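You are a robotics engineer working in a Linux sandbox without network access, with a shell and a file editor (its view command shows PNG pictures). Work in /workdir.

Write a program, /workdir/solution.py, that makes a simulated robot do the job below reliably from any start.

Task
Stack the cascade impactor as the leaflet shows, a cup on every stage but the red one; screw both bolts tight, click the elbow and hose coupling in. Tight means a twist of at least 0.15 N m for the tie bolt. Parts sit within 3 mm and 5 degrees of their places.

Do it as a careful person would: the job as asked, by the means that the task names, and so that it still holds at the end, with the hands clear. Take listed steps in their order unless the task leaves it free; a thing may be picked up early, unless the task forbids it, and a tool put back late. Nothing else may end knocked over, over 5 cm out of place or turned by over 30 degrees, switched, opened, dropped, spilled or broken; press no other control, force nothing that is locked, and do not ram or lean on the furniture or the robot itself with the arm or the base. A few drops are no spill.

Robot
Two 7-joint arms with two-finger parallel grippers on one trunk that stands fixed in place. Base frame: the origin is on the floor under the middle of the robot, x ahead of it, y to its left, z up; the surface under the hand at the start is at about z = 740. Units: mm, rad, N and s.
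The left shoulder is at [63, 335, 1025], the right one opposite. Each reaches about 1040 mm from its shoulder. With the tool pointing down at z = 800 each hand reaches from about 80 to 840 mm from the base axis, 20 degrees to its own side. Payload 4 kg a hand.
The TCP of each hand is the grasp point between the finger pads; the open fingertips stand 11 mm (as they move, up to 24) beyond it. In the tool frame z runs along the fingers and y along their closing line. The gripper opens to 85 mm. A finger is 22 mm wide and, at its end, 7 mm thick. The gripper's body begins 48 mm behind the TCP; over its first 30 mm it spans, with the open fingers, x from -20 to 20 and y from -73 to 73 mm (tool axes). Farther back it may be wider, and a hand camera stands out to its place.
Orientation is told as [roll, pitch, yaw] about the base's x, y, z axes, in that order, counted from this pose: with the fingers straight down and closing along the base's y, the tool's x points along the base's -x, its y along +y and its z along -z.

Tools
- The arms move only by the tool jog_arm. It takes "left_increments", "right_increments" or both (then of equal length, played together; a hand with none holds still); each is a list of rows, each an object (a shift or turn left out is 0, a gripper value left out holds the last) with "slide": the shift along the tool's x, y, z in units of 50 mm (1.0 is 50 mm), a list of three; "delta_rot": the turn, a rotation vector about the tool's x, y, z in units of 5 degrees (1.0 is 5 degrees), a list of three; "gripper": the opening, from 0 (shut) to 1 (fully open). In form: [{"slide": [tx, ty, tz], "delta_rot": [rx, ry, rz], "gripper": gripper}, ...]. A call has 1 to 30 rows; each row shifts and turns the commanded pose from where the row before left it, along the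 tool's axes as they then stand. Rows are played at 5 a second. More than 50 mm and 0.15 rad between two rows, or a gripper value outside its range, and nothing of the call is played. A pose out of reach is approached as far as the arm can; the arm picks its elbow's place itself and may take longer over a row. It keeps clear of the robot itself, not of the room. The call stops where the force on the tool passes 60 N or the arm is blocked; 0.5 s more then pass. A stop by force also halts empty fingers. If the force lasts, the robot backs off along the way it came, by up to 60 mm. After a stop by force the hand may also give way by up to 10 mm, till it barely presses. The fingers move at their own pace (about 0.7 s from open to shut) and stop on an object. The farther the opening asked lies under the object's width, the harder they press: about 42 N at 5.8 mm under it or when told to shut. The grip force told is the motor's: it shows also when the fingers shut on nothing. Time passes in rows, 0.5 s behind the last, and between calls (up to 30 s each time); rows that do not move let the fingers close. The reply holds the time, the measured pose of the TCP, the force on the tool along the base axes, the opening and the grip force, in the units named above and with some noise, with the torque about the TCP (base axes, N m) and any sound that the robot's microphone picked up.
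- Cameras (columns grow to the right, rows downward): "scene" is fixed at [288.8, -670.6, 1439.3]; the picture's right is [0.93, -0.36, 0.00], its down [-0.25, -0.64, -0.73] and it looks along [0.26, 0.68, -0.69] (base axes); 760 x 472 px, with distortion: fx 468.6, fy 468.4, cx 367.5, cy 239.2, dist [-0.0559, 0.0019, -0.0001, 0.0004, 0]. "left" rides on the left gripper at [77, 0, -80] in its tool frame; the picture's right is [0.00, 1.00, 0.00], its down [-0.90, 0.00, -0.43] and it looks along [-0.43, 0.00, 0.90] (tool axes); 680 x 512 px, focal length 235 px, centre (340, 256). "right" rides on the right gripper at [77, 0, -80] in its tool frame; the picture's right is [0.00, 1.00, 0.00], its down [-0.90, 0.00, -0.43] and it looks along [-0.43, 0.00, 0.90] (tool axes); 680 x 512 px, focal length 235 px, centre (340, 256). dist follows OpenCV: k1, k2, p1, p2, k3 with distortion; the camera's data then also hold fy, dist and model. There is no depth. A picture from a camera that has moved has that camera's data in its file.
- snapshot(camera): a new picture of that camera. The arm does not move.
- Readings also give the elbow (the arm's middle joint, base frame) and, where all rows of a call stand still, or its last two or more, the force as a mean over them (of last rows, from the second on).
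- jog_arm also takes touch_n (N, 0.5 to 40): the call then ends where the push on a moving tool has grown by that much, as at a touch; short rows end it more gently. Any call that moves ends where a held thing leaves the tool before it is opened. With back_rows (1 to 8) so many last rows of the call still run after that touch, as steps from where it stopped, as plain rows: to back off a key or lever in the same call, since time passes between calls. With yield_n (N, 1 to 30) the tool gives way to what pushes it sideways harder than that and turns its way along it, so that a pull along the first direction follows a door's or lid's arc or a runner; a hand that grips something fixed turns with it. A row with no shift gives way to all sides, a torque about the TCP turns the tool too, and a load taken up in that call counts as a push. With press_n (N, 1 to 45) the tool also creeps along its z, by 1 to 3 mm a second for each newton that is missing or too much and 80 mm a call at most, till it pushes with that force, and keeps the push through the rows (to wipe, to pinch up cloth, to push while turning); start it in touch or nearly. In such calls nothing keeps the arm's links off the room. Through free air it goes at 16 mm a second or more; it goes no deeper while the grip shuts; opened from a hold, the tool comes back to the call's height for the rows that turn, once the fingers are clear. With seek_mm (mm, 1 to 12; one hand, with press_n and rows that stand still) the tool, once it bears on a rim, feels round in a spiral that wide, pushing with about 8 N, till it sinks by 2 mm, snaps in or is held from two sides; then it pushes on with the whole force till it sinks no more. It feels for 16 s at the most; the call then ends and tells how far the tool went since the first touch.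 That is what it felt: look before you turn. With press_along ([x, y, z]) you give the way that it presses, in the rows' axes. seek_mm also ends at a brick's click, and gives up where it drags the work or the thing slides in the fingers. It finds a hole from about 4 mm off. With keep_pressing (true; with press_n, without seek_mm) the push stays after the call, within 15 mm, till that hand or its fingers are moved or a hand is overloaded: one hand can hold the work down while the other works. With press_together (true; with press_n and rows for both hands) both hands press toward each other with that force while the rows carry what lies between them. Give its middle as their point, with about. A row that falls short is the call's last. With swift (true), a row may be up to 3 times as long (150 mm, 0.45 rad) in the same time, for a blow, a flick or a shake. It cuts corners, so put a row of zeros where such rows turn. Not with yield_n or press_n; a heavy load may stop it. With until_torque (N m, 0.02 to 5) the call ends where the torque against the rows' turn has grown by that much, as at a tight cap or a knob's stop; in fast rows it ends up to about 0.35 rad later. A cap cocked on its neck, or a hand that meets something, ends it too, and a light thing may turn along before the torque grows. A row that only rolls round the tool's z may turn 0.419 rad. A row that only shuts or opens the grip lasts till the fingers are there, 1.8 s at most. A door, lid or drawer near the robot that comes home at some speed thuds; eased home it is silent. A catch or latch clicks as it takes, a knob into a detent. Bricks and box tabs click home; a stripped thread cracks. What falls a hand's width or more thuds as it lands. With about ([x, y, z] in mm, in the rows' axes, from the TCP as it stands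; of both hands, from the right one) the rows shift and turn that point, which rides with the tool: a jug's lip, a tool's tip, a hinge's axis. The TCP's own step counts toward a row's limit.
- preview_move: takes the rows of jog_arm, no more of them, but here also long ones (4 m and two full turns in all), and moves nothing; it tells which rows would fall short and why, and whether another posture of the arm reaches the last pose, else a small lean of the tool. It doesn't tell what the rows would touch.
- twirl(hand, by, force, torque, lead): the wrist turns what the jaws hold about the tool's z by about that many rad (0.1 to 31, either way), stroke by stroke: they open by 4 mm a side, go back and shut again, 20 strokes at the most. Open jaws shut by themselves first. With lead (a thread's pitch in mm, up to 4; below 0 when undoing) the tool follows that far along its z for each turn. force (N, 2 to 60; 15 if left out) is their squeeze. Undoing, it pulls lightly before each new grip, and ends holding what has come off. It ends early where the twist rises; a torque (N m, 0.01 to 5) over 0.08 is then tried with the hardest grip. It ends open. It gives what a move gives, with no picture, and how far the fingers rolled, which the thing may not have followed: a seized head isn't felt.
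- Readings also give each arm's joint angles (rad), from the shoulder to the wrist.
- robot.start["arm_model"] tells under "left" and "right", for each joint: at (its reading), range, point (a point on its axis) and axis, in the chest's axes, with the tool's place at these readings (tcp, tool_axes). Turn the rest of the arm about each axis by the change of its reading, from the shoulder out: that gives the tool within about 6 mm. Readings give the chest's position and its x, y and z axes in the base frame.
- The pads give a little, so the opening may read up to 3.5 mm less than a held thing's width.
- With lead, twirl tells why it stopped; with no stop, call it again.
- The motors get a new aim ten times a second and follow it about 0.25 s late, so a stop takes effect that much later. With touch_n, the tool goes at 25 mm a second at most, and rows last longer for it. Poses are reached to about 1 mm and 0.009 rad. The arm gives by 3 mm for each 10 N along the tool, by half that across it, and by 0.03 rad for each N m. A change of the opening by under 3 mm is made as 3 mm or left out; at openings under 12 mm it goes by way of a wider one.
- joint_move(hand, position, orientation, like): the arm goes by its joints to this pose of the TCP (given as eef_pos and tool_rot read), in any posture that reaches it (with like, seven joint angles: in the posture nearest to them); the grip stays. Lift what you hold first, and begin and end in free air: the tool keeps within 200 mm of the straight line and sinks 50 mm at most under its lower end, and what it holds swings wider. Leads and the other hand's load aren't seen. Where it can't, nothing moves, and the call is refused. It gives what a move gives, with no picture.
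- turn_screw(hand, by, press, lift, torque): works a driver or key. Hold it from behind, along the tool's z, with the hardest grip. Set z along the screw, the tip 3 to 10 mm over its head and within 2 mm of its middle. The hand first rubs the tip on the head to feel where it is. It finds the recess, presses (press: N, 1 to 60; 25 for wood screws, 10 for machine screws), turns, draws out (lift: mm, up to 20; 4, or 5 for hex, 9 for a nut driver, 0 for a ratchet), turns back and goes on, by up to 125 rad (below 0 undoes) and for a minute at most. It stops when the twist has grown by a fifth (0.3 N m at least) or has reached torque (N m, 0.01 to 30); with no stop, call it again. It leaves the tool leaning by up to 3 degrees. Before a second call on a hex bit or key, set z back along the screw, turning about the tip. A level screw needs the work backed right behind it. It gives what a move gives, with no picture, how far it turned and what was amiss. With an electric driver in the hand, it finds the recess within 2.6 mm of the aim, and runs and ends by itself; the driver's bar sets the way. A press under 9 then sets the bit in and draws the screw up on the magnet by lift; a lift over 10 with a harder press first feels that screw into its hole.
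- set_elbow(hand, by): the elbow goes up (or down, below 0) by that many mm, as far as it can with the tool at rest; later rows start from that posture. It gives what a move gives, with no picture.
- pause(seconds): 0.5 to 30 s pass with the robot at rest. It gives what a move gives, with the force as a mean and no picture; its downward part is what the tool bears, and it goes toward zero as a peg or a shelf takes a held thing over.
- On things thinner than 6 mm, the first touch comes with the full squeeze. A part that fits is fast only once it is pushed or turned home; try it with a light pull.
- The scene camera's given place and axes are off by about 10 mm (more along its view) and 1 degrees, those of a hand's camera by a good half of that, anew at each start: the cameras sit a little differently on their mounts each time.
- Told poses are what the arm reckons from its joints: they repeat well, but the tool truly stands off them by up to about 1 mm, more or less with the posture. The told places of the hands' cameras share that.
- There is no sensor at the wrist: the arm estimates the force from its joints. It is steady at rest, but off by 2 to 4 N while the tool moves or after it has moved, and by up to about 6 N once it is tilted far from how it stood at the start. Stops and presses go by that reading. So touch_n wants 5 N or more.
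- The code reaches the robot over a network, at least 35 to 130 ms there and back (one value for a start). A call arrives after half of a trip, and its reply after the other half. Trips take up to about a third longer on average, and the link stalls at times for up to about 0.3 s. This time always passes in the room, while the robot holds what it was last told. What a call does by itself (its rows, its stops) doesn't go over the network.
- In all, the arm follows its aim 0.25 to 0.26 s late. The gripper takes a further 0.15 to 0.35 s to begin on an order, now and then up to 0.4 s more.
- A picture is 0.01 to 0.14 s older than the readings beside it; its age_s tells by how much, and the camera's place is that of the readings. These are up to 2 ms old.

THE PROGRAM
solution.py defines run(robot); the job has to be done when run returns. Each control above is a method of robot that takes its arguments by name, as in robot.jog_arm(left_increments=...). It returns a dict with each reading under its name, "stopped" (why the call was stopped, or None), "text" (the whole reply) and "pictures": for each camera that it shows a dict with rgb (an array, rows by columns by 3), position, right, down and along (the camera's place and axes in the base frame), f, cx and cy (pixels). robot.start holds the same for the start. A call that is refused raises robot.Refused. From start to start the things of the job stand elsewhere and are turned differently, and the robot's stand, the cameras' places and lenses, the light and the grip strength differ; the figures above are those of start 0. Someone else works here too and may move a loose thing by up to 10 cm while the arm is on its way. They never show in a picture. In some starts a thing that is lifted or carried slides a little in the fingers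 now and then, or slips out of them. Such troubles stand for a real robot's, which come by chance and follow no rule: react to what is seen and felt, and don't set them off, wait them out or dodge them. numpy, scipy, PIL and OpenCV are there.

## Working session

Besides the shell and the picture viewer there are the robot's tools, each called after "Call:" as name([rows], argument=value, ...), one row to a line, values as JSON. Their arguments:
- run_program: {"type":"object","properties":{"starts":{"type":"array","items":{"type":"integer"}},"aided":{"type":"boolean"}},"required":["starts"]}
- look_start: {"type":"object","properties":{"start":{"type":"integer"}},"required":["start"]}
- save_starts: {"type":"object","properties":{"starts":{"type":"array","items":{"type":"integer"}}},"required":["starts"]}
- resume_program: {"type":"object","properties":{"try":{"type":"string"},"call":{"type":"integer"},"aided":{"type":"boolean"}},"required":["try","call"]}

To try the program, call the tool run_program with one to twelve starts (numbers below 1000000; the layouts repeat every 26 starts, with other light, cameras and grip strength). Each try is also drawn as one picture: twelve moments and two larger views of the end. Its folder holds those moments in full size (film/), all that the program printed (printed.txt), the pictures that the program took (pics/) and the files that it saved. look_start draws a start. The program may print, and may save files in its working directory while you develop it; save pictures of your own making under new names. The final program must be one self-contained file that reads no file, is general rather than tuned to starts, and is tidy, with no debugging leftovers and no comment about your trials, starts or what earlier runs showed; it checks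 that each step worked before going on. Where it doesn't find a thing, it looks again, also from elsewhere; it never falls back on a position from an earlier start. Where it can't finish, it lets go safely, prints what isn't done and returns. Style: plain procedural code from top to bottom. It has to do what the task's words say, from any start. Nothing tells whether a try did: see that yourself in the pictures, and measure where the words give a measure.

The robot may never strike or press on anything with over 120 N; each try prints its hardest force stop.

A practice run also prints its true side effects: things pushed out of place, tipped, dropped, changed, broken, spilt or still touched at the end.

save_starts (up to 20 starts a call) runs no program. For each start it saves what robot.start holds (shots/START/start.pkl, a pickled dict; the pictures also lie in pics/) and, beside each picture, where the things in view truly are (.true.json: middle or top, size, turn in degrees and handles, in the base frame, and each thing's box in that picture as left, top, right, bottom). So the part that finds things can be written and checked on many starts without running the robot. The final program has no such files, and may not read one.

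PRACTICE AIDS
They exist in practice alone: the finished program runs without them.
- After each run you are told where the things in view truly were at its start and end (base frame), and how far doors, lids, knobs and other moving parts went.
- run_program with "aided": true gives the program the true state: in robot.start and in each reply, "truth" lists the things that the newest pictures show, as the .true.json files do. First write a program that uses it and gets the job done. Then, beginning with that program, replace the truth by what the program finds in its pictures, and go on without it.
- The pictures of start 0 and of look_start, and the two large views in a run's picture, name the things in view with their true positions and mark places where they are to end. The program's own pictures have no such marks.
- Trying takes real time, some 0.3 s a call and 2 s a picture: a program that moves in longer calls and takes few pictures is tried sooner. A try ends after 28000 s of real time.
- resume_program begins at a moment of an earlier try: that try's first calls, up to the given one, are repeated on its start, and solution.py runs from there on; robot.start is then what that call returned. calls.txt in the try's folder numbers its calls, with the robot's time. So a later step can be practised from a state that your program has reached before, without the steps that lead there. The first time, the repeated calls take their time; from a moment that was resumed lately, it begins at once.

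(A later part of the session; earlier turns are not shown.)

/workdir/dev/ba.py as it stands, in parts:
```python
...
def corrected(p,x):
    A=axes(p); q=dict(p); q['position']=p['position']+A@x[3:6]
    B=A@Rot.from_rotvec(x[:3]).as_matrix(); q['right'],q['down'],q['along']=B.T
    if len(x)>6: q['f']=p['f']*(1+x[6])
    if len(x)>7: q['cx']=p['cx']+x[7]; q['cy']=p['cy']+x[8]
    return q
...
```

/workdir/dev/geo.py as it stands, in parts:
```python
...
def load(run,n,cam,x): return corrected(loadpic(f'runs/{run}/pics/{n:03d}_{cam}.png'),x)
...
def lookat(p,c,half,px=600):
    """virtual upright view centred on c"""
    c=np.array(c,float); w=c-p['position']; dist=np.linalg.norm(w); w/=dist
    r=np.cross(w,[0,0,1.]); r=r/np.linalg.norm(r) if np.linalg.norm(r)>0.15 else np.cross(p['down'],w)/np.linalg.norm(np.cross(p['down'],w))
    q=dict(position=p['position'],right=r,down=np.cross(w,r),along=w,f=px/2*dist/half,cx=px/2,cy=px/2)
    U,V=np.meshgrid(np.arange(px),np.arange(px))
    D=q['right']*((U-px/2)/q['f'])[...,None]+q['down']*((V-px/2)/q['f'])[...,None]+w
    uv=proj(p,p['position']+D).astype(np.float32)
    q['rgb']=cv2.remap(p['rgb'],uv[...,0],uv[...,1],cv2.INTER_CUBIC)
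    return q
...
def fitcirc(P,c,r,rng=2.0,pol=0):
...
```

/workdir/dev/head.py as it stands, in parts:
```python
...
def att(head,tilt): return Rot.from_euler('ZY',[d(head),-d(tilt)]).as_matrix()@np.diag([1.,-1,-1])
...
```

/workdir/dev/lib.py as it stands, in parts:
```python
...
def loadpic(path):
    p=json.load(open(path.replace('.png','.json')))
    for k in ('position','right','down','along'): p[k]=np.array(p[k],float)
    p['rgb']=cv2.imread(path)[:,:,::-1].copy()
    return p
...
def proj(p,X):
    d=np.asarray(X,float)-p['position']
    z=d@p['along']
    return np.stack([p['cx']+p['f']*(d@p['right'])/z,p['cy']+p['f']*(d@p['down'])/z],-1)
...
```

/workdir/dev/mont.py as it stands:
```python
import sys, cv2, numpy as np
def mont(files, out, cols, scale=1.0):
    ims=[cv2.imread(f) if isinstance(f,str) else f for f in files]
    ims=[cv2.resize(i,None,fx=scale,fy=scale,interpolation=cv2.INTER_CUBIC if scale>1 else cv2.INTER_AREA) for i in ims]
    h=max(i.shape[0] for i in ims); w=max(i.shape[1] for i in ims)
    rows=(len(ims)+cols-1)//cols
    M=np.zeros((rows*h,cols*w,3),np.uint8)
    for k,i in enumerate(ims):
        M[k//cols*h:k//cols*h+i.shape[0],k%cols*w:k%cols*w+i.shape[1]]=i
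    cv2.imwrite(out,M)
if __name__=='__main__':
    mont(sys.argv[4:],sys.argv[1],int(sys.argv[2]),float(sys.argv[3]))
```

```bash
cd /workdir; cut -c1-230 runs/015_start0/printed.txt | head -24; tail -1 runs/015_start0/calls.txt; python3 dev/mont.py view/a.png 3 0.8 $(ls runs/015_start0/pics/*right.png | head -8)  $(ls runs/015_start0/pics/*right.png | tail -1)
```

```text
goto err [ 0.5  0.5 -1.5] [-0.  2.  0.] t 891.1 r [648.8, 29.2, 1074.5] F [-1.9, -1.0, -1.8] M [0.24, -0.38, 0.07] gap 50.0 0.1 q [0.53, 0.89, -0.39, 0.45, 0.48, 1.64, -0.67] 
goto err [-1.3  0.5  1.9] [ 3. -5.  4.] t 892.7 r [598.7, -149.5, 1071.9] F [-0.8, 3.1, -1.5] M [-0.17, -0.16, -0.15] gap 50.0 0.0 q [0.09, 0.55, -0.5, 1.11, 0.34, 1.38, -0.54] 
goto err [ 0.  -1.6  0.1] [-2.  2. -6.] t 895.9 r [660.0, -251.6, 950.1] F [-1.7, 1.9, -1.3] M [0.02, -0.22, 0.09] gap 50.0 0.1 q [-0.14, 0.8, -0.25, 1.04, -0.14, 1.31, -1.58] 
goto err [ 0.9  0.1 -0.5] [-3.  2.  3.] t 897.1 r [690.4, -189.5, 875.1] F [-1.2, 1.5, -1.2] M [-0.14, -0.28, 0.02] gap 40.1 0.0 q [-0.02, 0.94, -0.22, 0.98, -0.14, 1.2, -1.63] 
goto err [ 0.4  0.5 -1.1] [-0.  2.  3.] t 898.2 r [689.9, -229.1, 854.5] F [-3.3, 0.9, 0.0] M [-0.01, -0.47, 0.03] gap 40.1 0.1 q [-0.09, 0.96, -0.22, 1.02, -0.14, 1.16, -1.56] 
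goto err [ 0.2 -0.  -0.2] [-3.  2.  2.] t 899.3 r [689.7, -229.6, 825.4] F [-1.3, 1.6, -0.3] M [-0.06, -0.15, 0.08] gap 40.1 0.1 q [-0.09, 0.99, -0.22, 1.05, -0.14, 1.11, -1.54] 
goto err [-0.2  0.4 -0.4] [-2. -0.  1.] t 900.2 r [689.3, -229.2, 815.2] F [-1.5, 2.3, -0.9] M [-0.21, -0.31, 0.1] gap 40.1 0.1 q [-0.09, 1.0, -0.22, 1.06, -0.14, 1.08, -1.53] 
grip 0 t 901.6 r [689.2, -229.3, 815.2] F [-1.5, 2.3, -1.2] M [-0.21, -0.31, 0.09] gap 16.3 41.8 q [-0.09, 1.0, -0.22, 1.06, -0.14, 1.08, -1.53] 
off [-0.3 -7.3 40.2]
goto err [-0.2  0.3 -0.3] [-3.  2.  1.] t 902.8 r [689.3, -229.3, 845.3] F [-0.8, 1.7, -2.9] M [0.03, -0.13, 0.06] gap 16.3 41.5 q [-0.08, 0.97, -0.22, 1.03, -0.15, 1.14, -1.55] 
pause t 904.1 r [689.5, -229.3, 845.2] F [-0.5, 1.7, -2.3] M [-0.01, -0.08, 0.08] gap 16.3 41.8 q [-0.08, 0.97, -0.22, 1.03, -0.15, 1.14, -1.55] 
[('hose c', [689.0, -222.0, 825.0], 0, -105.0)]
goto err [-0.2 -0.4 -0.4] [-2.  2.  2.] t 905.6 r [613.0, -127.7, 844.8] F [-1.9, 0.1, -0.9] M [0.16, -0.35, 0.05] gap 16.3 41.7 q [0.06, 0.83, -0.25, 1.35, -0.16, 0.92, -1.7] 
goto err [-0.4  0.1 -0.9] [-3. -0.  1.] t 906.9 r [612.8, -77.2, 829.3] F [-0.8, 1.8, -0.9] M [-0.19, -0.26, 0.22] gap 16.3 41.5 q [0.16, 0.87, -0.22, 1.32, -0.16, 0.88, -1.77] 
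goto err [-0.2 -0.9 -1.6] [-2.  2.  2.] t 908.6 r [613.0, -42.5, 816.6] F [-2.8, 1.3, -1.8] M [-0.03, -0.5, -0.03] gap 16.3 42.0 q [0.22, 0.91, -0.21, 1.28, -0.17, 0.87, -1.82] 
corr err [-0.9  0.4 -1.4] [-3. -0.  1.] t 910.2 r [612.5, -40.3, 818.4] F [-1.1, 1.2, -2.4] M [0.06, -0.3, -0.07] gap 16.3 41.7 q [0.23, 0.9, -0.21, 1.27, -0.17, 0.87, -1.82] 
pause t 911.5 r [612.6, -40.3, 818.6] F [-1.1, 1.1, -2.5] M [0.09, -0.28, -0.06] gap 16.3 41.4 q [0.23, 0.9, -0.21, 1.27, -0.17, 0.87, -1.82] 
[('inlet ', [650.0, 30.0, 932.0], 0, 90.0), ('hose c', [613.0, -33.0, 799.0], 0, -105.0)]
touch err [-0.3 -0.3 10. ] [-3. -0.  1.] t 913.4 r [613.1, -41.0, 805.8] F [-1.8, 1.9, -1.1] M [-0.14, -0.36, 0.1] gap 16.3 41.7 q [0.23, 0.92, -0.21, 1.28, -0.17, 0.85, -1.81] ["stopped in row 6 (right hand): the force on the too
tip [613.4 -33.7 765.6]
pause t 914.6 r [613.1, -41.0, 805.8] F [-1.7, 1.9, -1.3] M [-0.14, -0.36, 0.1] gap 16.3 42.1 q [0.23, 0.92, -0.21, 1.28, -0.17, 0.85, -1.81] 
[('inlet ', [650.0, 30.0, 932.0], 0, 90.0), ('hose c', [613.0, -34.0, 786.0], 2, -105.0)]
press 10 t 917.6 r [613.0, -41.0, 802.1] F [-4.9, -2.3, 10.2] M [-0.18, -0.21, 0.21] gap 16.3 42.3 q [0.23, 0.93, -0.21, 1.29, -0.17, 0.84, -1.81] 
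None
473 939.5 s snapshot
```

View /workdir/view/a.png

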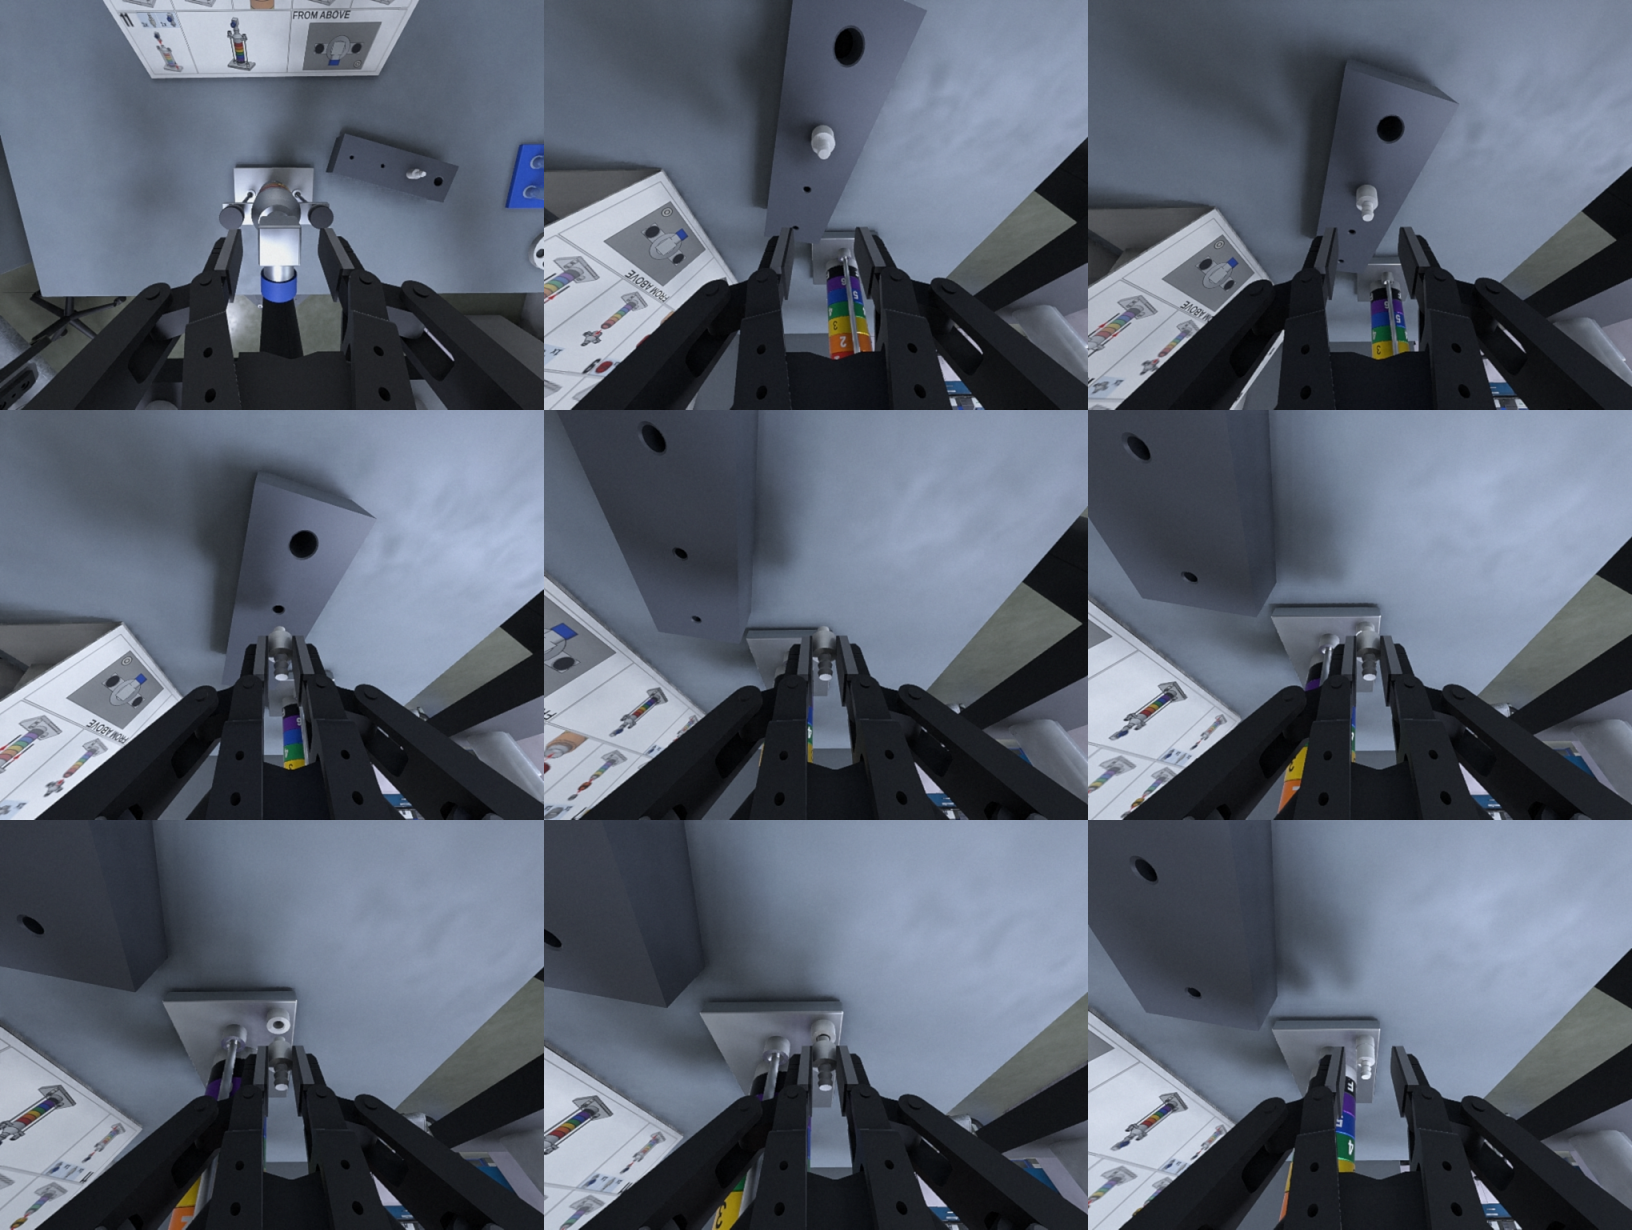

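```bash
cd /workdir
python3 - <<'E'
import json,glob,numpy as np,cv2,sys
sys.path.insert(0,'dev')
from mont import mont
col={'black':(0,0,0),'purple':(160,40,120),'blue':(220,80,0),'green':(0,160,0),'yellow':(0,220,220),'orange':(0,130,255),'red':(0,0,220)}
ims=[];ALL={}
for s in range(26):
    T={}
    for f in glob.glob(f'shots/{s}/pics/*.true.json'):
        for t in json.load(open(f))['things']: T[(t['name'],tuple(t['centre']))]=t
    ALL[s]=list(T.values())
    im=np.full((230,480,3),235,np.uint8); k=0.38
    P=lambda x,y:(int(240-y*k),int((980-x)*k))
    for t in T.values():
        x,y,z=t['centre']; n=t['name']; w=n.split()[0]
        if w in col and 'stage' in n: cv2.circle(im,P(x,y),int(28*k),col[w],-1)
        elif 'collection' in n: cv2.circle(im,P(x,y),int(19*k),(90,90,90),1)
        elif 'tie' in n: cv2.circle(im,P(x,y),int(12*k),(0,0,0),-1)
        else:
            a=np.radians(t['yaw']); u=np.array([np.cos(a),np.sin(a)]); v=np.array([-u[1],u[0]]); sx,sy=t['size'][:2]
            cv2.polylines(im,[np.array([P(*(np.array([x,y])+i*sx/2*u+j*sy/2*v)) for i,j in((1,1),(1,-1),(-1,-1),(-1,1))])],True,(150,0,150) if 'cone' in n else (120,120,120),1)
    for sy in (335,-335): cv2.circle(im,P(60,sy),int(730*k),(180,180,255),1)
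    cv2.putText(im,str(s),(3,15),0,0.5,(0,0,0)); cv2.rectangle(im,(0,0),(479,229),(0,0,0))
    ims.append(im)
mont(ims,'view/a.png',4)
import pickle; pickle.dump(ALL,open('dev/truth.pkl','wb'))
names={}
for s in ALL:
    for t in ALL[s]: names.setdefault(t['name'],[]).append((t['size'],t['tilt']))
for n in names: print(n,len(names[n]),names[n][0],set(map(str,names[n])).__len__())
E
```

```text
black filter stage 26 ([56.0, 56.0, 25.0], 0) 1
collection cup 156 ([38.0, 38.0, 13.0], 0) 1
purple jet stage 26 ([56.0, 56.0, 25.0], 0) 1
blue jet stage 26 ([56.0, 56.0, 25.0], 0) 1
green jet stage 26 ([56.0, 56.0, 25.0], 0) 1
yellow jet stage 26 ([56.0, 56.0, 25.0], 0) 1
orange jet stage 26 ([56.0, 56.0, 25.0], 0) 1
red jet stage 26 ([56.0, 56.0, 25.0], 0) 1
inlet cone 26 ([118.0, 56.0, 58.0], 0) 1
tie bolt 52 ([25.0, 25.0, 186.0], 0) 1
```

View /workdir/view/a.png

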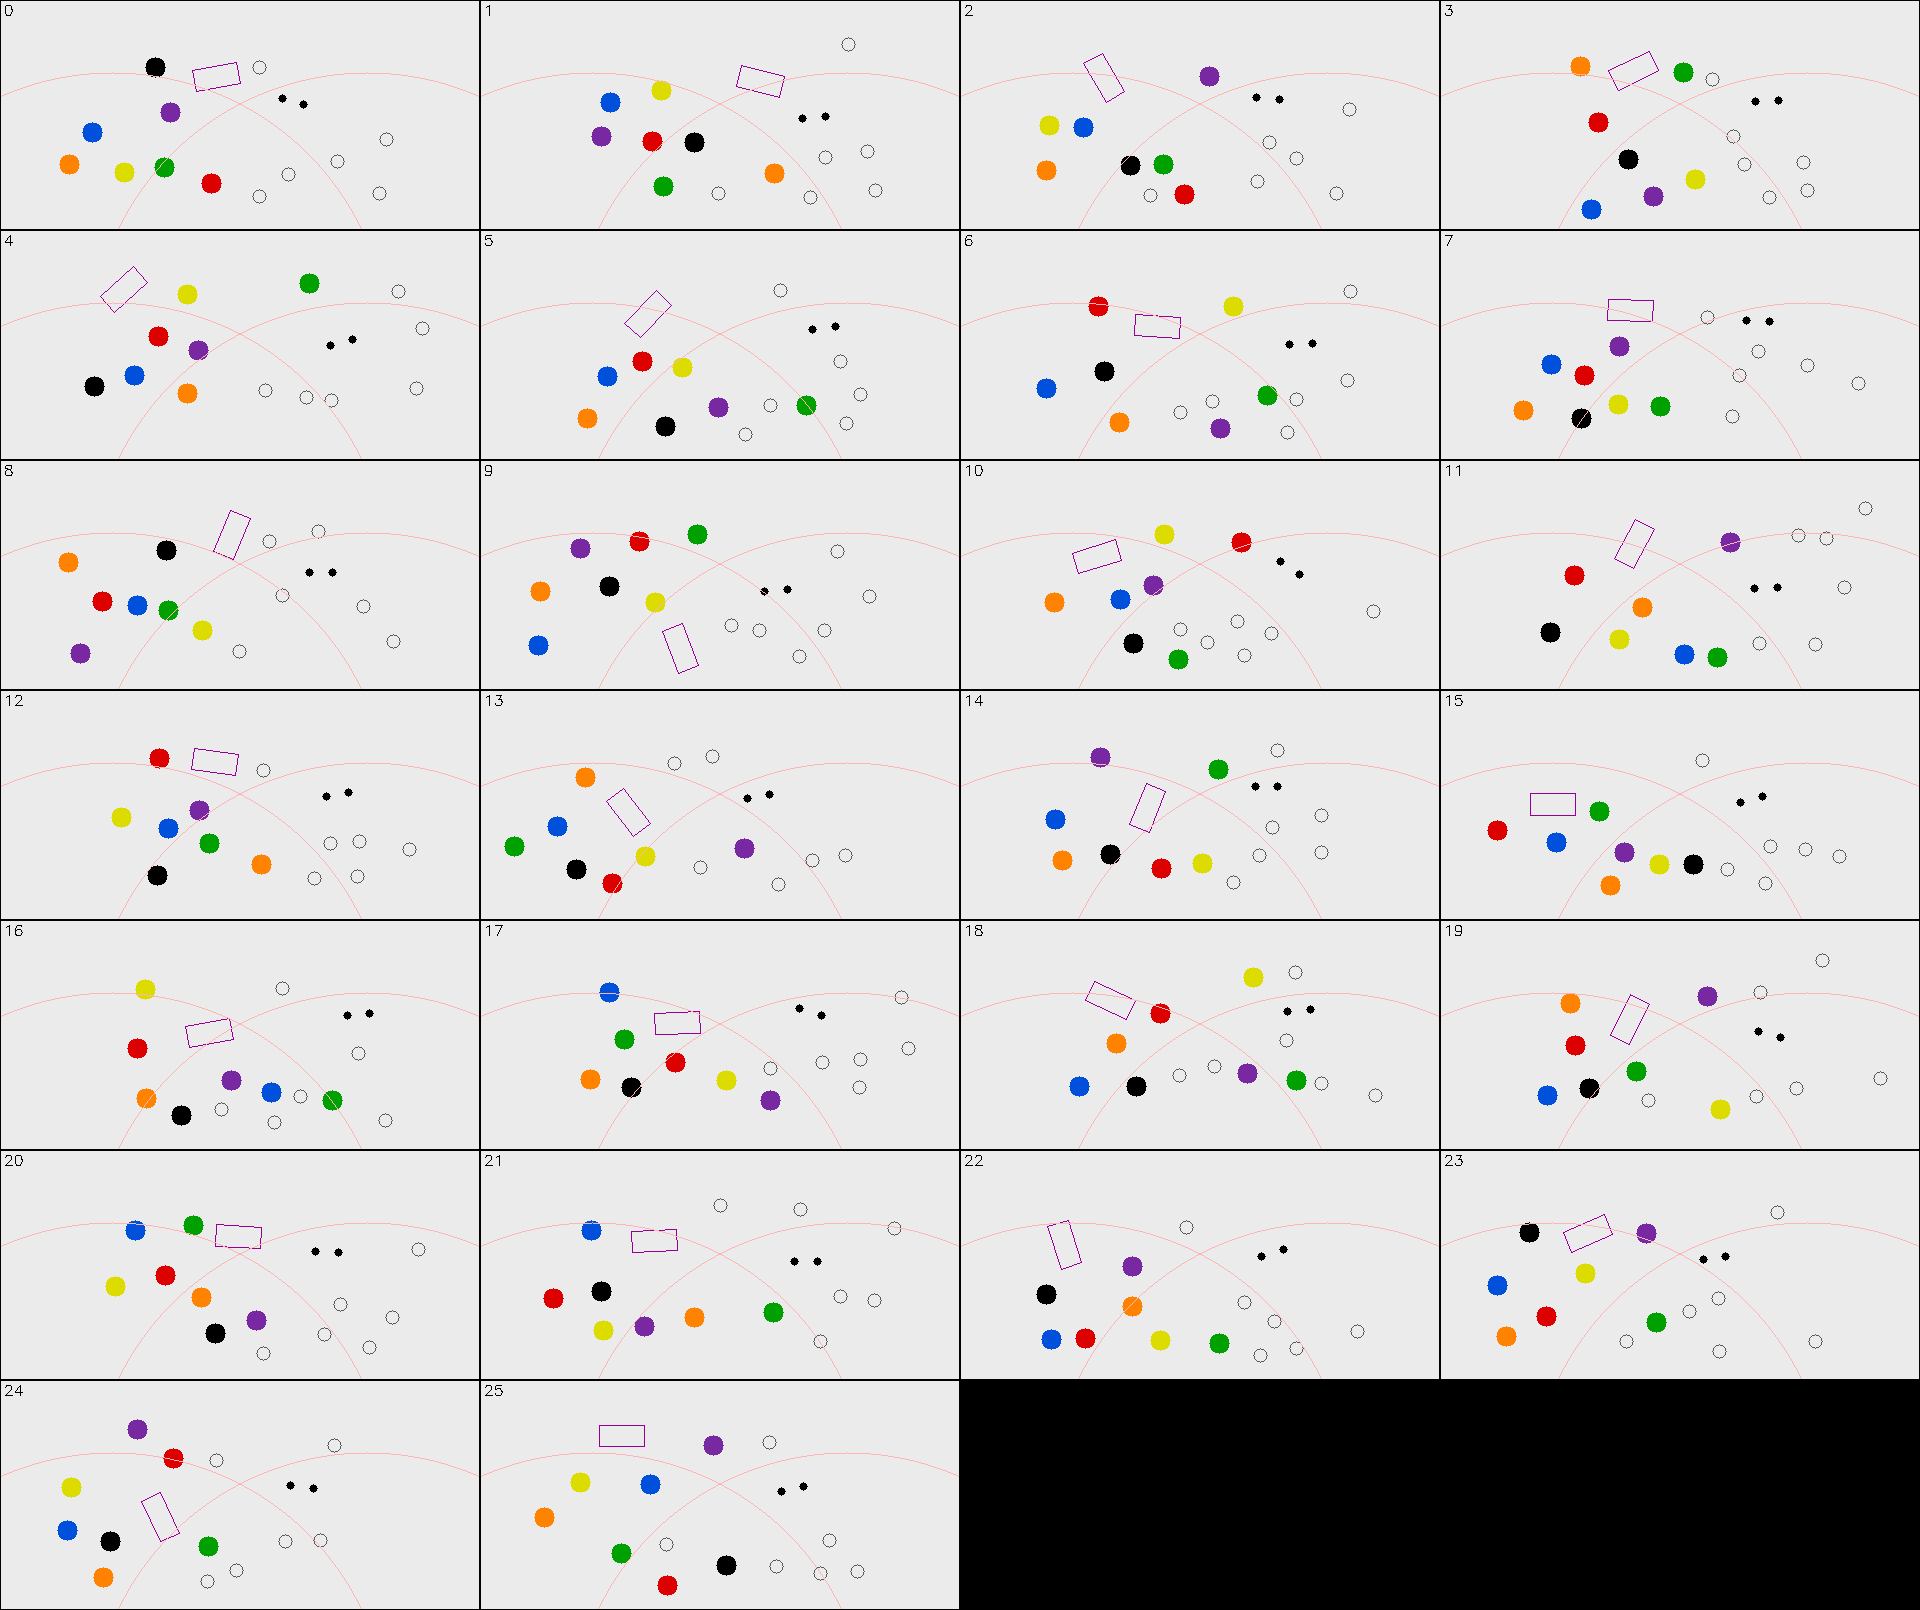

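```bash
cd /workdir; cat > dev/edg.py <<'E'
from geo import *
def edges(rgb,sig=0.7,k=2.5):
    img=cv2.GaussianBlur(rgb.astype(np.float32),(0,0),sig)
    gx=cv2.Scharr(img,-1,1,0)/32; gy=cv2.Scharr(img,-1,0,1)/32
    a,b,c=(gx*gx).sum(2),(gx*gy).sum(2),(gy*gy).sum(2)
    ang=0.5*np.arctan2(2*b,a-c); mag=np.sqrt(0.5*(a+c+np.hypot(a-c,2*b)))
    nx,ny=np.cos(ang),np.sin(ang)
    U,V=np.meshgrid(np.arange(mag.shape[1],dtype=np.float32),np.arange(mag.shape[0],dtype=np.float32))
    m1=cv2.remap(mag,U+nx,V+ny,cv2.INTER_CUBIC); m0=cv2.remap(mag,U-nx,V-ny,cv2.INTER_CUBIC)
    noise=np.percentile(mag,40)
    ok=(mag>m0)&(mag>=m1)&(mag>k*noise); ok[:2]=ok[-2:]=ok[:,:2]=ok[:,-2:]=False
    off=0.5*(m0-m1)[ok]/(m0-2*mag+m1)[ok]
    n=np.c_[nx[ok],ny[ok]]
    return np.c_[U[ok],V[ok]]+off[:,None]*n,n,mag[ok]/noise,noise
def rzmap(P,c,rmax,z0,z1,res=0.1):
    zs=np.arange(z1,z0,-res); M=np.zeros((len(zs),int(rmax/res)))
    for p in P:
        if 'E' not in p: p['E']=edges(p['rgb'])
        uv,n,m,_=p['E']; A=np.stack([p['right'],p['down'],p['along']])
        cc=proj(p,[c[0],c[1],(z0+z1)/2]); near=(np.linalg.norm(uv-cc,axis=1)<110)&(m>4); uv,n,m=uv[near],n[near],m[near]
        D=np.c_[(uv-[p['cx'],p['cy']])/p['f'],np.ones(len(uv))]@A; T=np.c_[-n[:,1],n[:,0],0*m]@A
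        N=np.cross(D,T)[:,:2]; N/=np.linalg.norm(N,axis=1)[:,None]
        for i,z in enumerate(zs):
            X=(p['position']+D*((z-p['position'][2])/D[:,2])[:,None])[:,:2]-c[:2]; r=np.linalg.norm(X,axis=1)
            ok=(np.abs((X*N).sum(1))>0.96*r)&(r<rmax-res)
            M[i]+=np.bincount((r[ok]/res).astype(int),1/np.maximum(r[ok],3),M.shape[1])
    M=gaussian_filter(M,1.5)
    from scipy.ndimage import maximum_filter
    pk=np.argwhere((M==maximum_filter(M,9))&(M>0.25*M.max()))
    print(sorted([(round((j+.5)*res,1),round(zs[i],1),round(M[i,j]/M.max(),2)) for i,j in pk],key=lambda t:-t[2])[:12])
    return cv2.applyColorMap((255*M/M.max()).astype(np.uint8),cv2.COLORMAP_JET)
E
cd /workdir; python3 - <<'E'
import sys; sys.path.insert(0,'dev')
from edg import *
np.set_printoptions(suppress=True,legacy='1.25')
x=np.load('dev/cal006r.npy')
P={int(f.split('/')[-1][:3]):corrected(loadpic(f),x) for f in sorted(glob.glob('runs/006_start0/pics/*_right.png'))}
def near(c,dmax=230):
    out=[]
    for k,p in P.items():
        u,v=proj(p,c)
        if np.linalg.norm(p['position']-c)<dmax and 40<u<640 and 30<v<290 and k<54: out.append(p)
    return out
ims=[]
for name,c,r,z,rm,z0,z1 in [('base',(650.6,29),22.5,776,32,748,782),('purple',(684,184),22.3,765,32,736,770),('cone',(777,61),14,798,32,736,802),('cup',(802,-50),18.5,753,32,736,758),('socket',(613.6,-34.7),9,768,16,748,774),('post',(650.6,75),10,770.7,16,748,774),('black',(802,222),17.5,765,32,736,770)]:
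    Q=near(np.array([*c,z]),270); f=fitcirc(Q,[*c,z],r,rng=1.5); print(name,len(Q),f)
    ims.append(rzmap(Q,f[0][:2],rm,z0,z1))
mont(ims,'view/a.png',4)
print([round(float(p['E'][3]),2) for p in P.values() if 'E' in p],[len(p['E'][0]) for p in P.values() if 'E' in p])
E
```

```text
base 7 (array([650.94,  29.39, 774.07,  22.57]), 0.47, 417)
[(22.5, 774.1, 1.0), (23.4, 771.7, 0.78), (23.8, 770.0, 0.76), (22.8, 776.9, 0.69), (28.6, 768.0, 0.6), (21.4, 780.2, 0.58), (27.8, 770.7, 0.58), (23.8, 772.8, 0.55), (27.8, 772.0, 0.54), (22.5, 770.5, 0.54), (24.0, 773.6, 0.51), (24.8, 771.8, 0.39)]
purple 7 (array([685.05, 183.69, 765.33,  22.26]), 0.42, 403)
[(28.0, 758.6, 1.0), (27.2, 759.9, 0.8), (22.2, 765.2, 0.66), (23.0, 764.6, 0.66), (20.2, 765.4, 0.64), (19.4, 760.4, 0.61), (20.2, 763.9, 0.54), (23.5, 760.4, 0.53), (28.0, 741.2, 0.53), (20.7, 766.6, 0.52), (23.0, 759.7, 0.52), (22.0, 762.5, 0.47)]
cone 6 (array([777.36,  59.98, 798.92,  14.03]), 0.23, 418)
[(14.0, 798.9, 1.0), (9.2, 799.0, 0.69), (8.5, 797.7, 0.41), (14.0, 785.1, 0.41), (28.0, 767.0, 0.28)]
cup 8 (array([801.72, -50.3 , 753.91,  18.28]), 0.46, 509)
[(19.0, 754.7, 1.0), (17.4, 754.7, 0.93), (18.2, 753.6, 0.55), (17.0, 756.6, 0.37), (17.0, 744.5, 0.28), (13.4, 748.9, 0.27), (18.7, 742.6, 0.27), (12.4, 749.3, 0.26), (12.8, 748.3, 0.26)]
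socket 1 (array([ -64272.81,  -81966.61, -180129.95,    9164.  ]), 0.13, 70)
[]
post 8 (array([650.75,  75.09, 770.43,  10.04]), 0.25, 439)
[(6.2, 770.5, 1.0), (10.0, 770.3, 0.71), (3.2, 767.5, 0.62)]
black 2 (array([802.1 , 224.47, 763.84,  18.77]), 0.55, 45)
[(25.8, 756.2, 1.0), (20.2, 758.2, 0.99), (20.4, 758.9, 0.97), (15.4, 759.8, 0.96), (15.6, 759.2, 0.9), (21.0, 756.3, 0.89), (21.8, 757.5, 0.88), (25.6, 757.4, 0.87), (24.0, 762.3, 0.86), (15.8, 757.0, 0.81), (21.8, 762.0, 0.79), (23.8, 753.1, 0.78)]
[1.23, 1.23, 1.25, 1.31, 1.28, 1.22, 1.34, 1.27, 1.2, 1.19, 1.32] [22863, 23293, 23484, 24345, 24158, 21388, 25470, 27345, 25292, 25675, 25416]/workdir/dev/edg.py:31: RuntimeWarning: invalid value encountered in divide
  return cv2.applyColorMap((255*M/M.max()).astype(np.uint8),cv2.COLORMAP_JET)
/workdir/dev/edg.py:31: RuntimeWarning: invalid value encountered in cast
  return cv2.applyColorMap((255*M/M.max()).astype(np.uint8),cv2.COLORMAP_JET)
```

View /workdir/view/a.png

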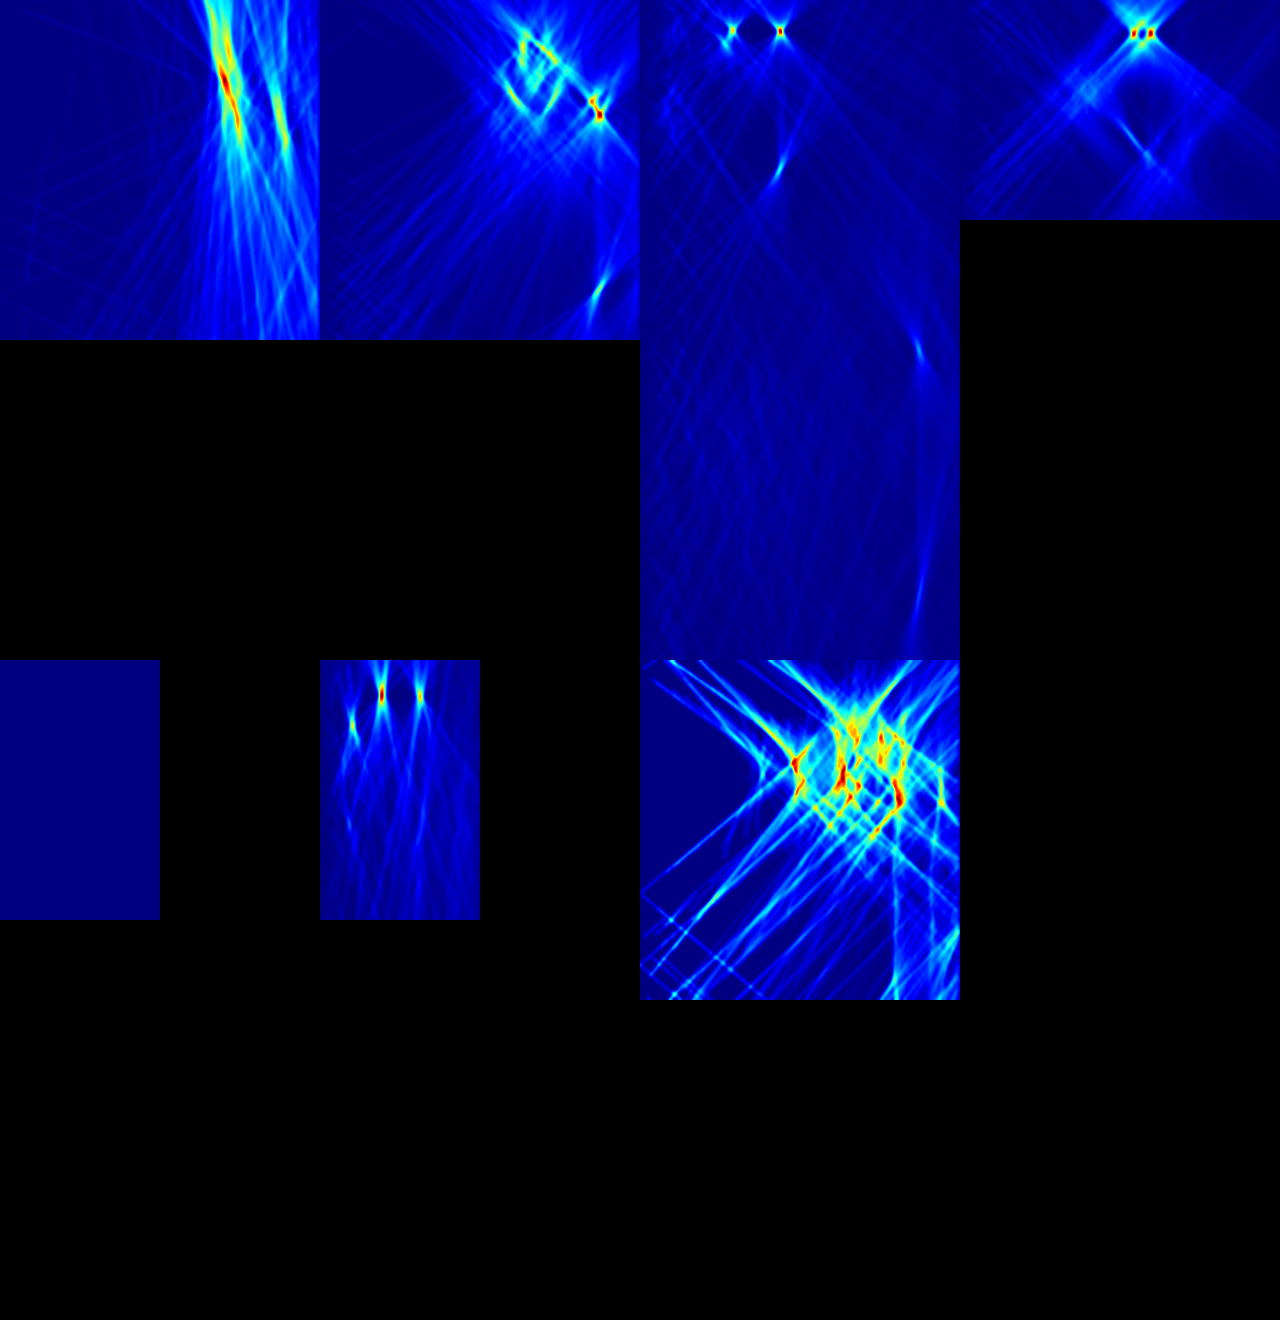

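```bash
cd /workdir; ls runs/009_start0/pics runs/011_start0/pics runs/010_start0/pics | grep png | tr '\n' ' '; python3 - <<'E'
import sys; sys.path.insert(0,'dev')
from edg import *
fs=['009_start0/pics/116_left','009_start0/pics/123_left','009_start0/pics/127_left','009_start0/pics/139_right','009_start0/pics/145_right','009_start0/pics/148_right']
ims=[]
for f in fs:
    im=cv2.imread(f'runs/{f}.png')[150:400,240:440]; ims.append(cv2.resize(im,None,fx=3,fy=3,interpolation=cv2.INTER_CUBIC))
mont(ims,'view/a.png',3)
E
```

```text
113_scene.png 116_left.png 123_left.png 127_left.png 135_left.png 139_right.png 145_right.png 148_right.png 156_right.png 161_left.png 168_left.png 171_left.png 179_left.png 183_right.png 190_right.png 193_right.png 201_right.png 206_left.png 212_left.png 215_left.png 223_left.png 227_right.png 234_right.png 237_right.png 245_right.png 249_left.png 255_left.png 259_left.png 266_left.png 272_left.png 277_left.png 281_left.png 288_left.png 292_left.png 299_left.png 302_left.png 308_left.png 314_left.png 319_left.png 322_left.png 329_left.png 334_right.png 336_right.png 337_scene.png 339_scene.png 342_right.png 347_right.png 349_right.png 351_right.png 353_right.png 356_right.png 360_right.png 364_right.png 366_scene.png 368_scene.png 371_right.png 374_right.png 378_right.png 381_right.png 384_right.png 386_scene.png 
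```

View /workdir/view/a.png

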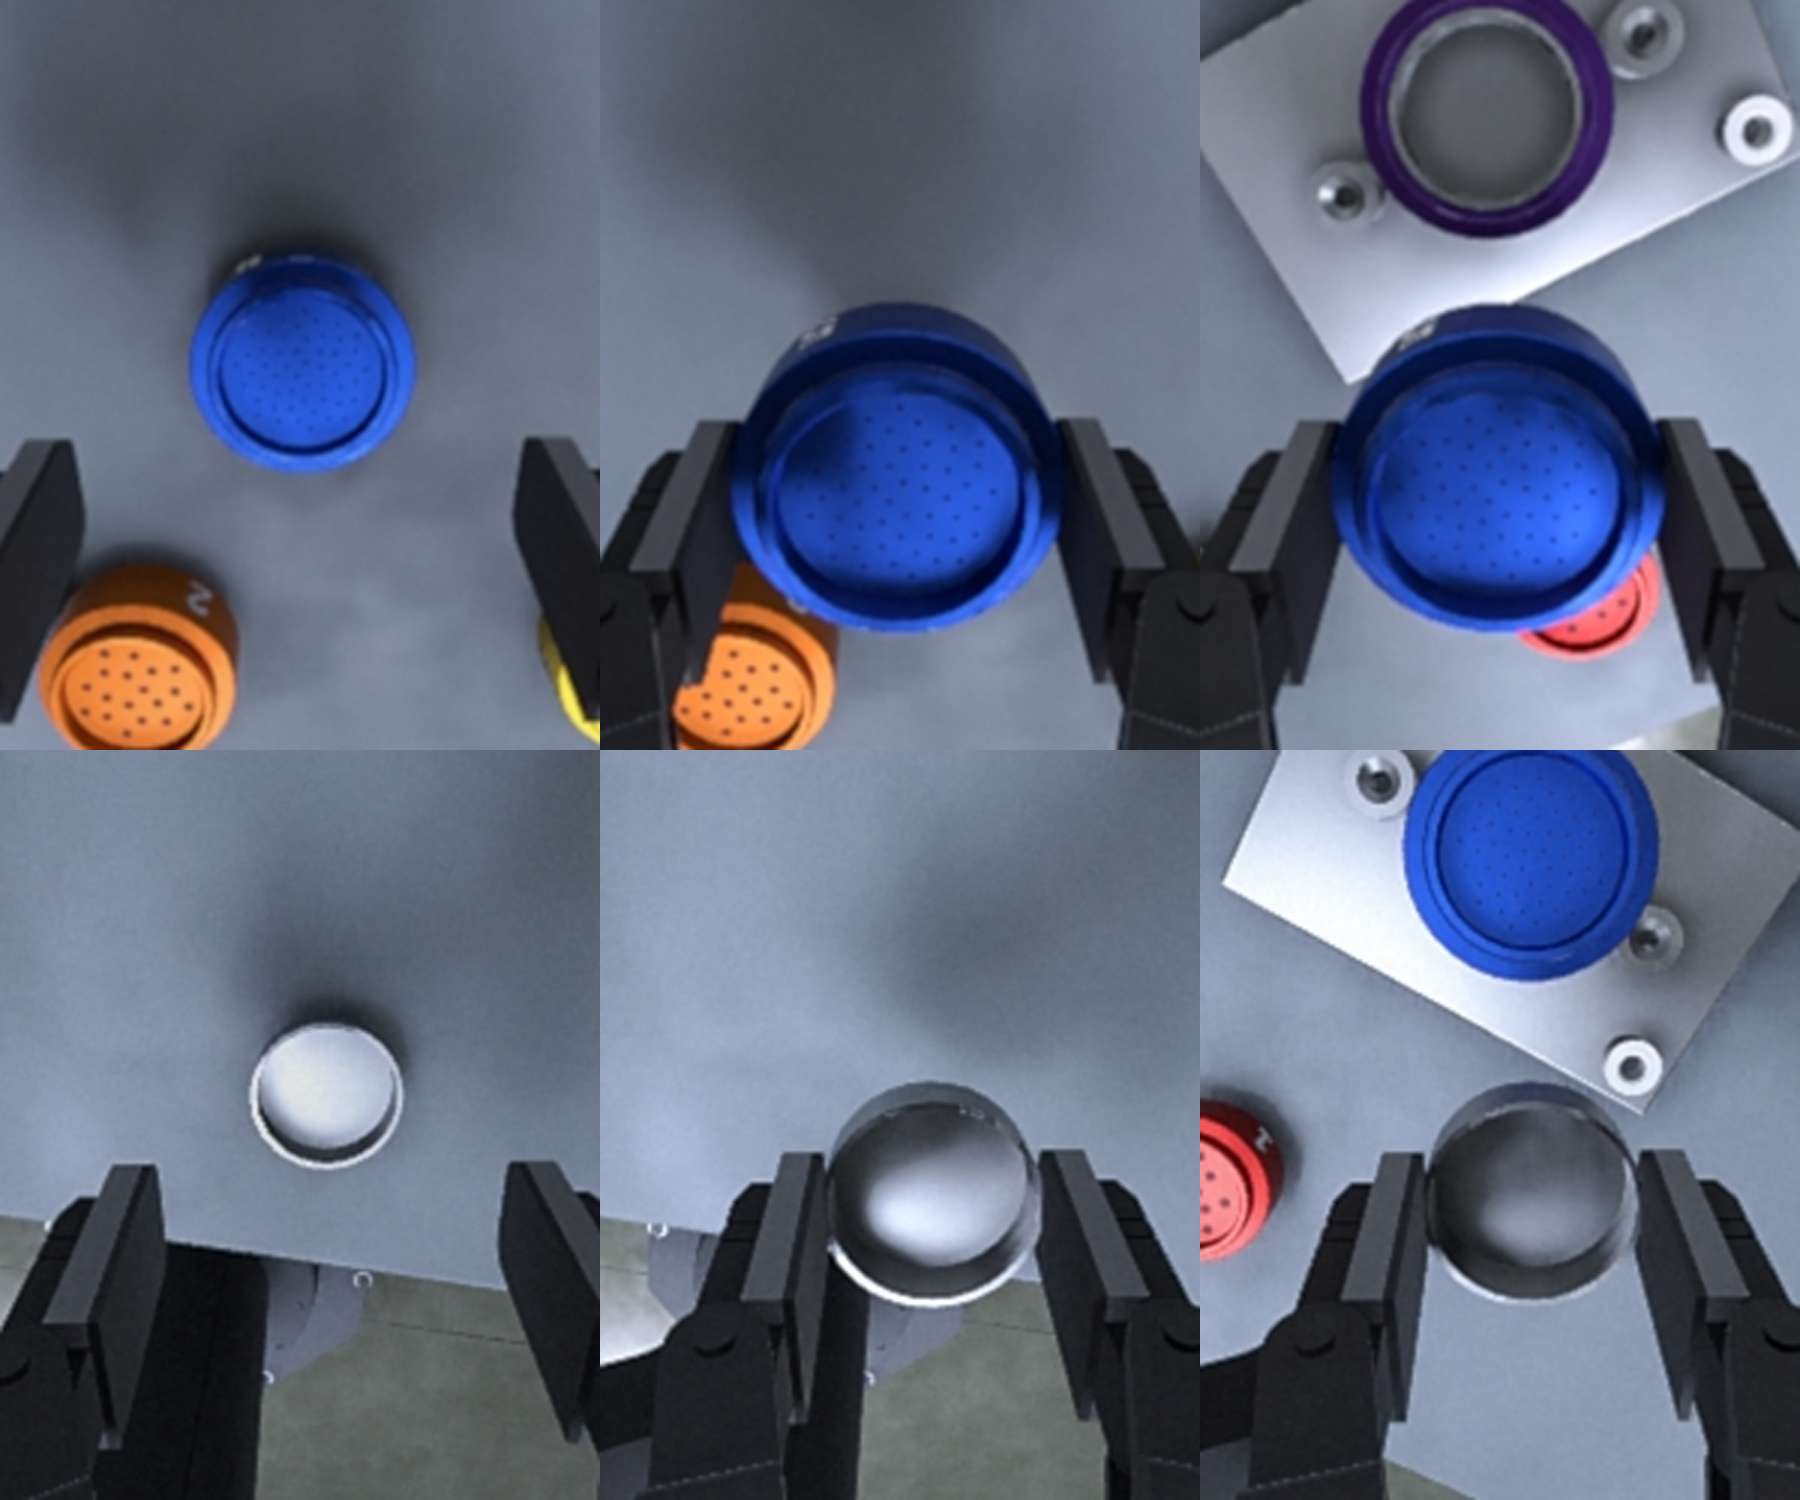

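```bash
cd /workdir; python3 - <<'E'
import sys; sys.path.insert(0,'dev')
from edg import *
np.set_printoptions(suppress=True,legacy='1.25')
for s in range(26):
    S=pickle.load(open(f'shots/{s}/start.pkl','rb'))
    if s%3==0: print(s,S['left_eef_pos'],S['left_tool_rot'],S['left_joint angles'][6],S['right_eef_pos'],S['right_joint angles'][6],S['chest position'],{k:(v if k!='rgb' else '') for k,v in S['pictures']['left'].items() if k in('f','cx','cy','dist','fy')})
A=np.array([[*(S:=pickle.load(open(f'shots/{s}/start.pkl','rb')))['left_eef_pos'],S['left_joint angles'][6],*S['right_eef_pos'],S['right_joint angles'][6]] for s in range(26)]); print(A.min(0),A.max(0))
mont([f'shots/{s}/pics/000_left.png' for s in (4,17,21,11,13,24)]+[f'shots/{s}/pics/000_scene.png' for s in (4,17,21)],'view/a.png',3,0.7)
E
```

```text
0 [527.6, 338.7, 1009.6] [0.0, 0.0, -0.002] -2.779 [456.2, -59.9, 1022.7] 2.452 [-0.1, -0.0, 1024.9] {'f': 234.6, 'cx': 340.0, 'cy': 256.0}
3 [485.4, 245.5, 1008.1] [0.0, 0.002, -0.002] 2.759 [516.6, -169.0, 1015.9] 2.506 [-0.1, -0.0, 1024.8] {'f': 234.6, 'cx': 340.0, 'cy': 256.0}
6 [474.1, 264.9, 1079.7] [0.0, 0.0, 0.0] 2.838 [516.2, -169.4, 1020.0] 2.484 [0.0, 0.0, 1024.8] {'f': 234.6, 'cx': 340.0, 'cy': 256.0}
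9 [466.3, 278.9, 1053.0] [0.0, 0.0, 0.0] 2.604 [450.8, -94.2, 1081.9] 2.473 [0.1, 0.1, 1024.9] {'f': 234.6, 'cx': 340.0, 'cy': 256.0}
12 [490.8, 233.9, 1057.1] [0.0, -0.002, -0.002] 2.684 [519.4, -160.4, 1031.6] 2.505 [0.1, 0.1, 1024.7] {'f': 234.6, 'cx': 340.0, 'cy': 256.0}
15 [500.7, 337.2, 1010.8] [0.0, 0.0, 0.0] -2.662 [438.7, -138.5, 1050.8] 2.463 [-0.2, -0.1, 1024.9] {'f': 234.6, 'cx': 340.0, 'cy': 256.0}
18 [439.3, 137.5, 1079.5] [0.002, 0.0, 0.002] 2.513 [513.3, -180.2, 1002.2] 2.468 [0.0, 0.1, 1024.6] {'f': 234.6, 'cx': 340.0, 'cy': 256.0}
21 [455.3, 296.5, 1073.7] [0.0, 0.0, -0.002] 2.665 [447.8, -104.2, 1068.0] 2.48 [0.0, 0.0, 1024.8] {'f': 234.6, 'cx': 340.0, 'cy': 256.0}
24 [491.3, 389.2, 1031.2] [0.0, 0.0, -0.002] -2.733 [454.8, -65.9, 1067.4] 2.426 [0.0, -0.1, 1024.8] {'f': 234.6, 'cx': 340.0, 'cy': 256.0}
[ 404.9    137.5    992.4     -2.82   332.1   -590.5    982.1     -2.442] [ 527.6    487.8   1085.5      2.843  538.     -39.2   1088.2      2.566]
```

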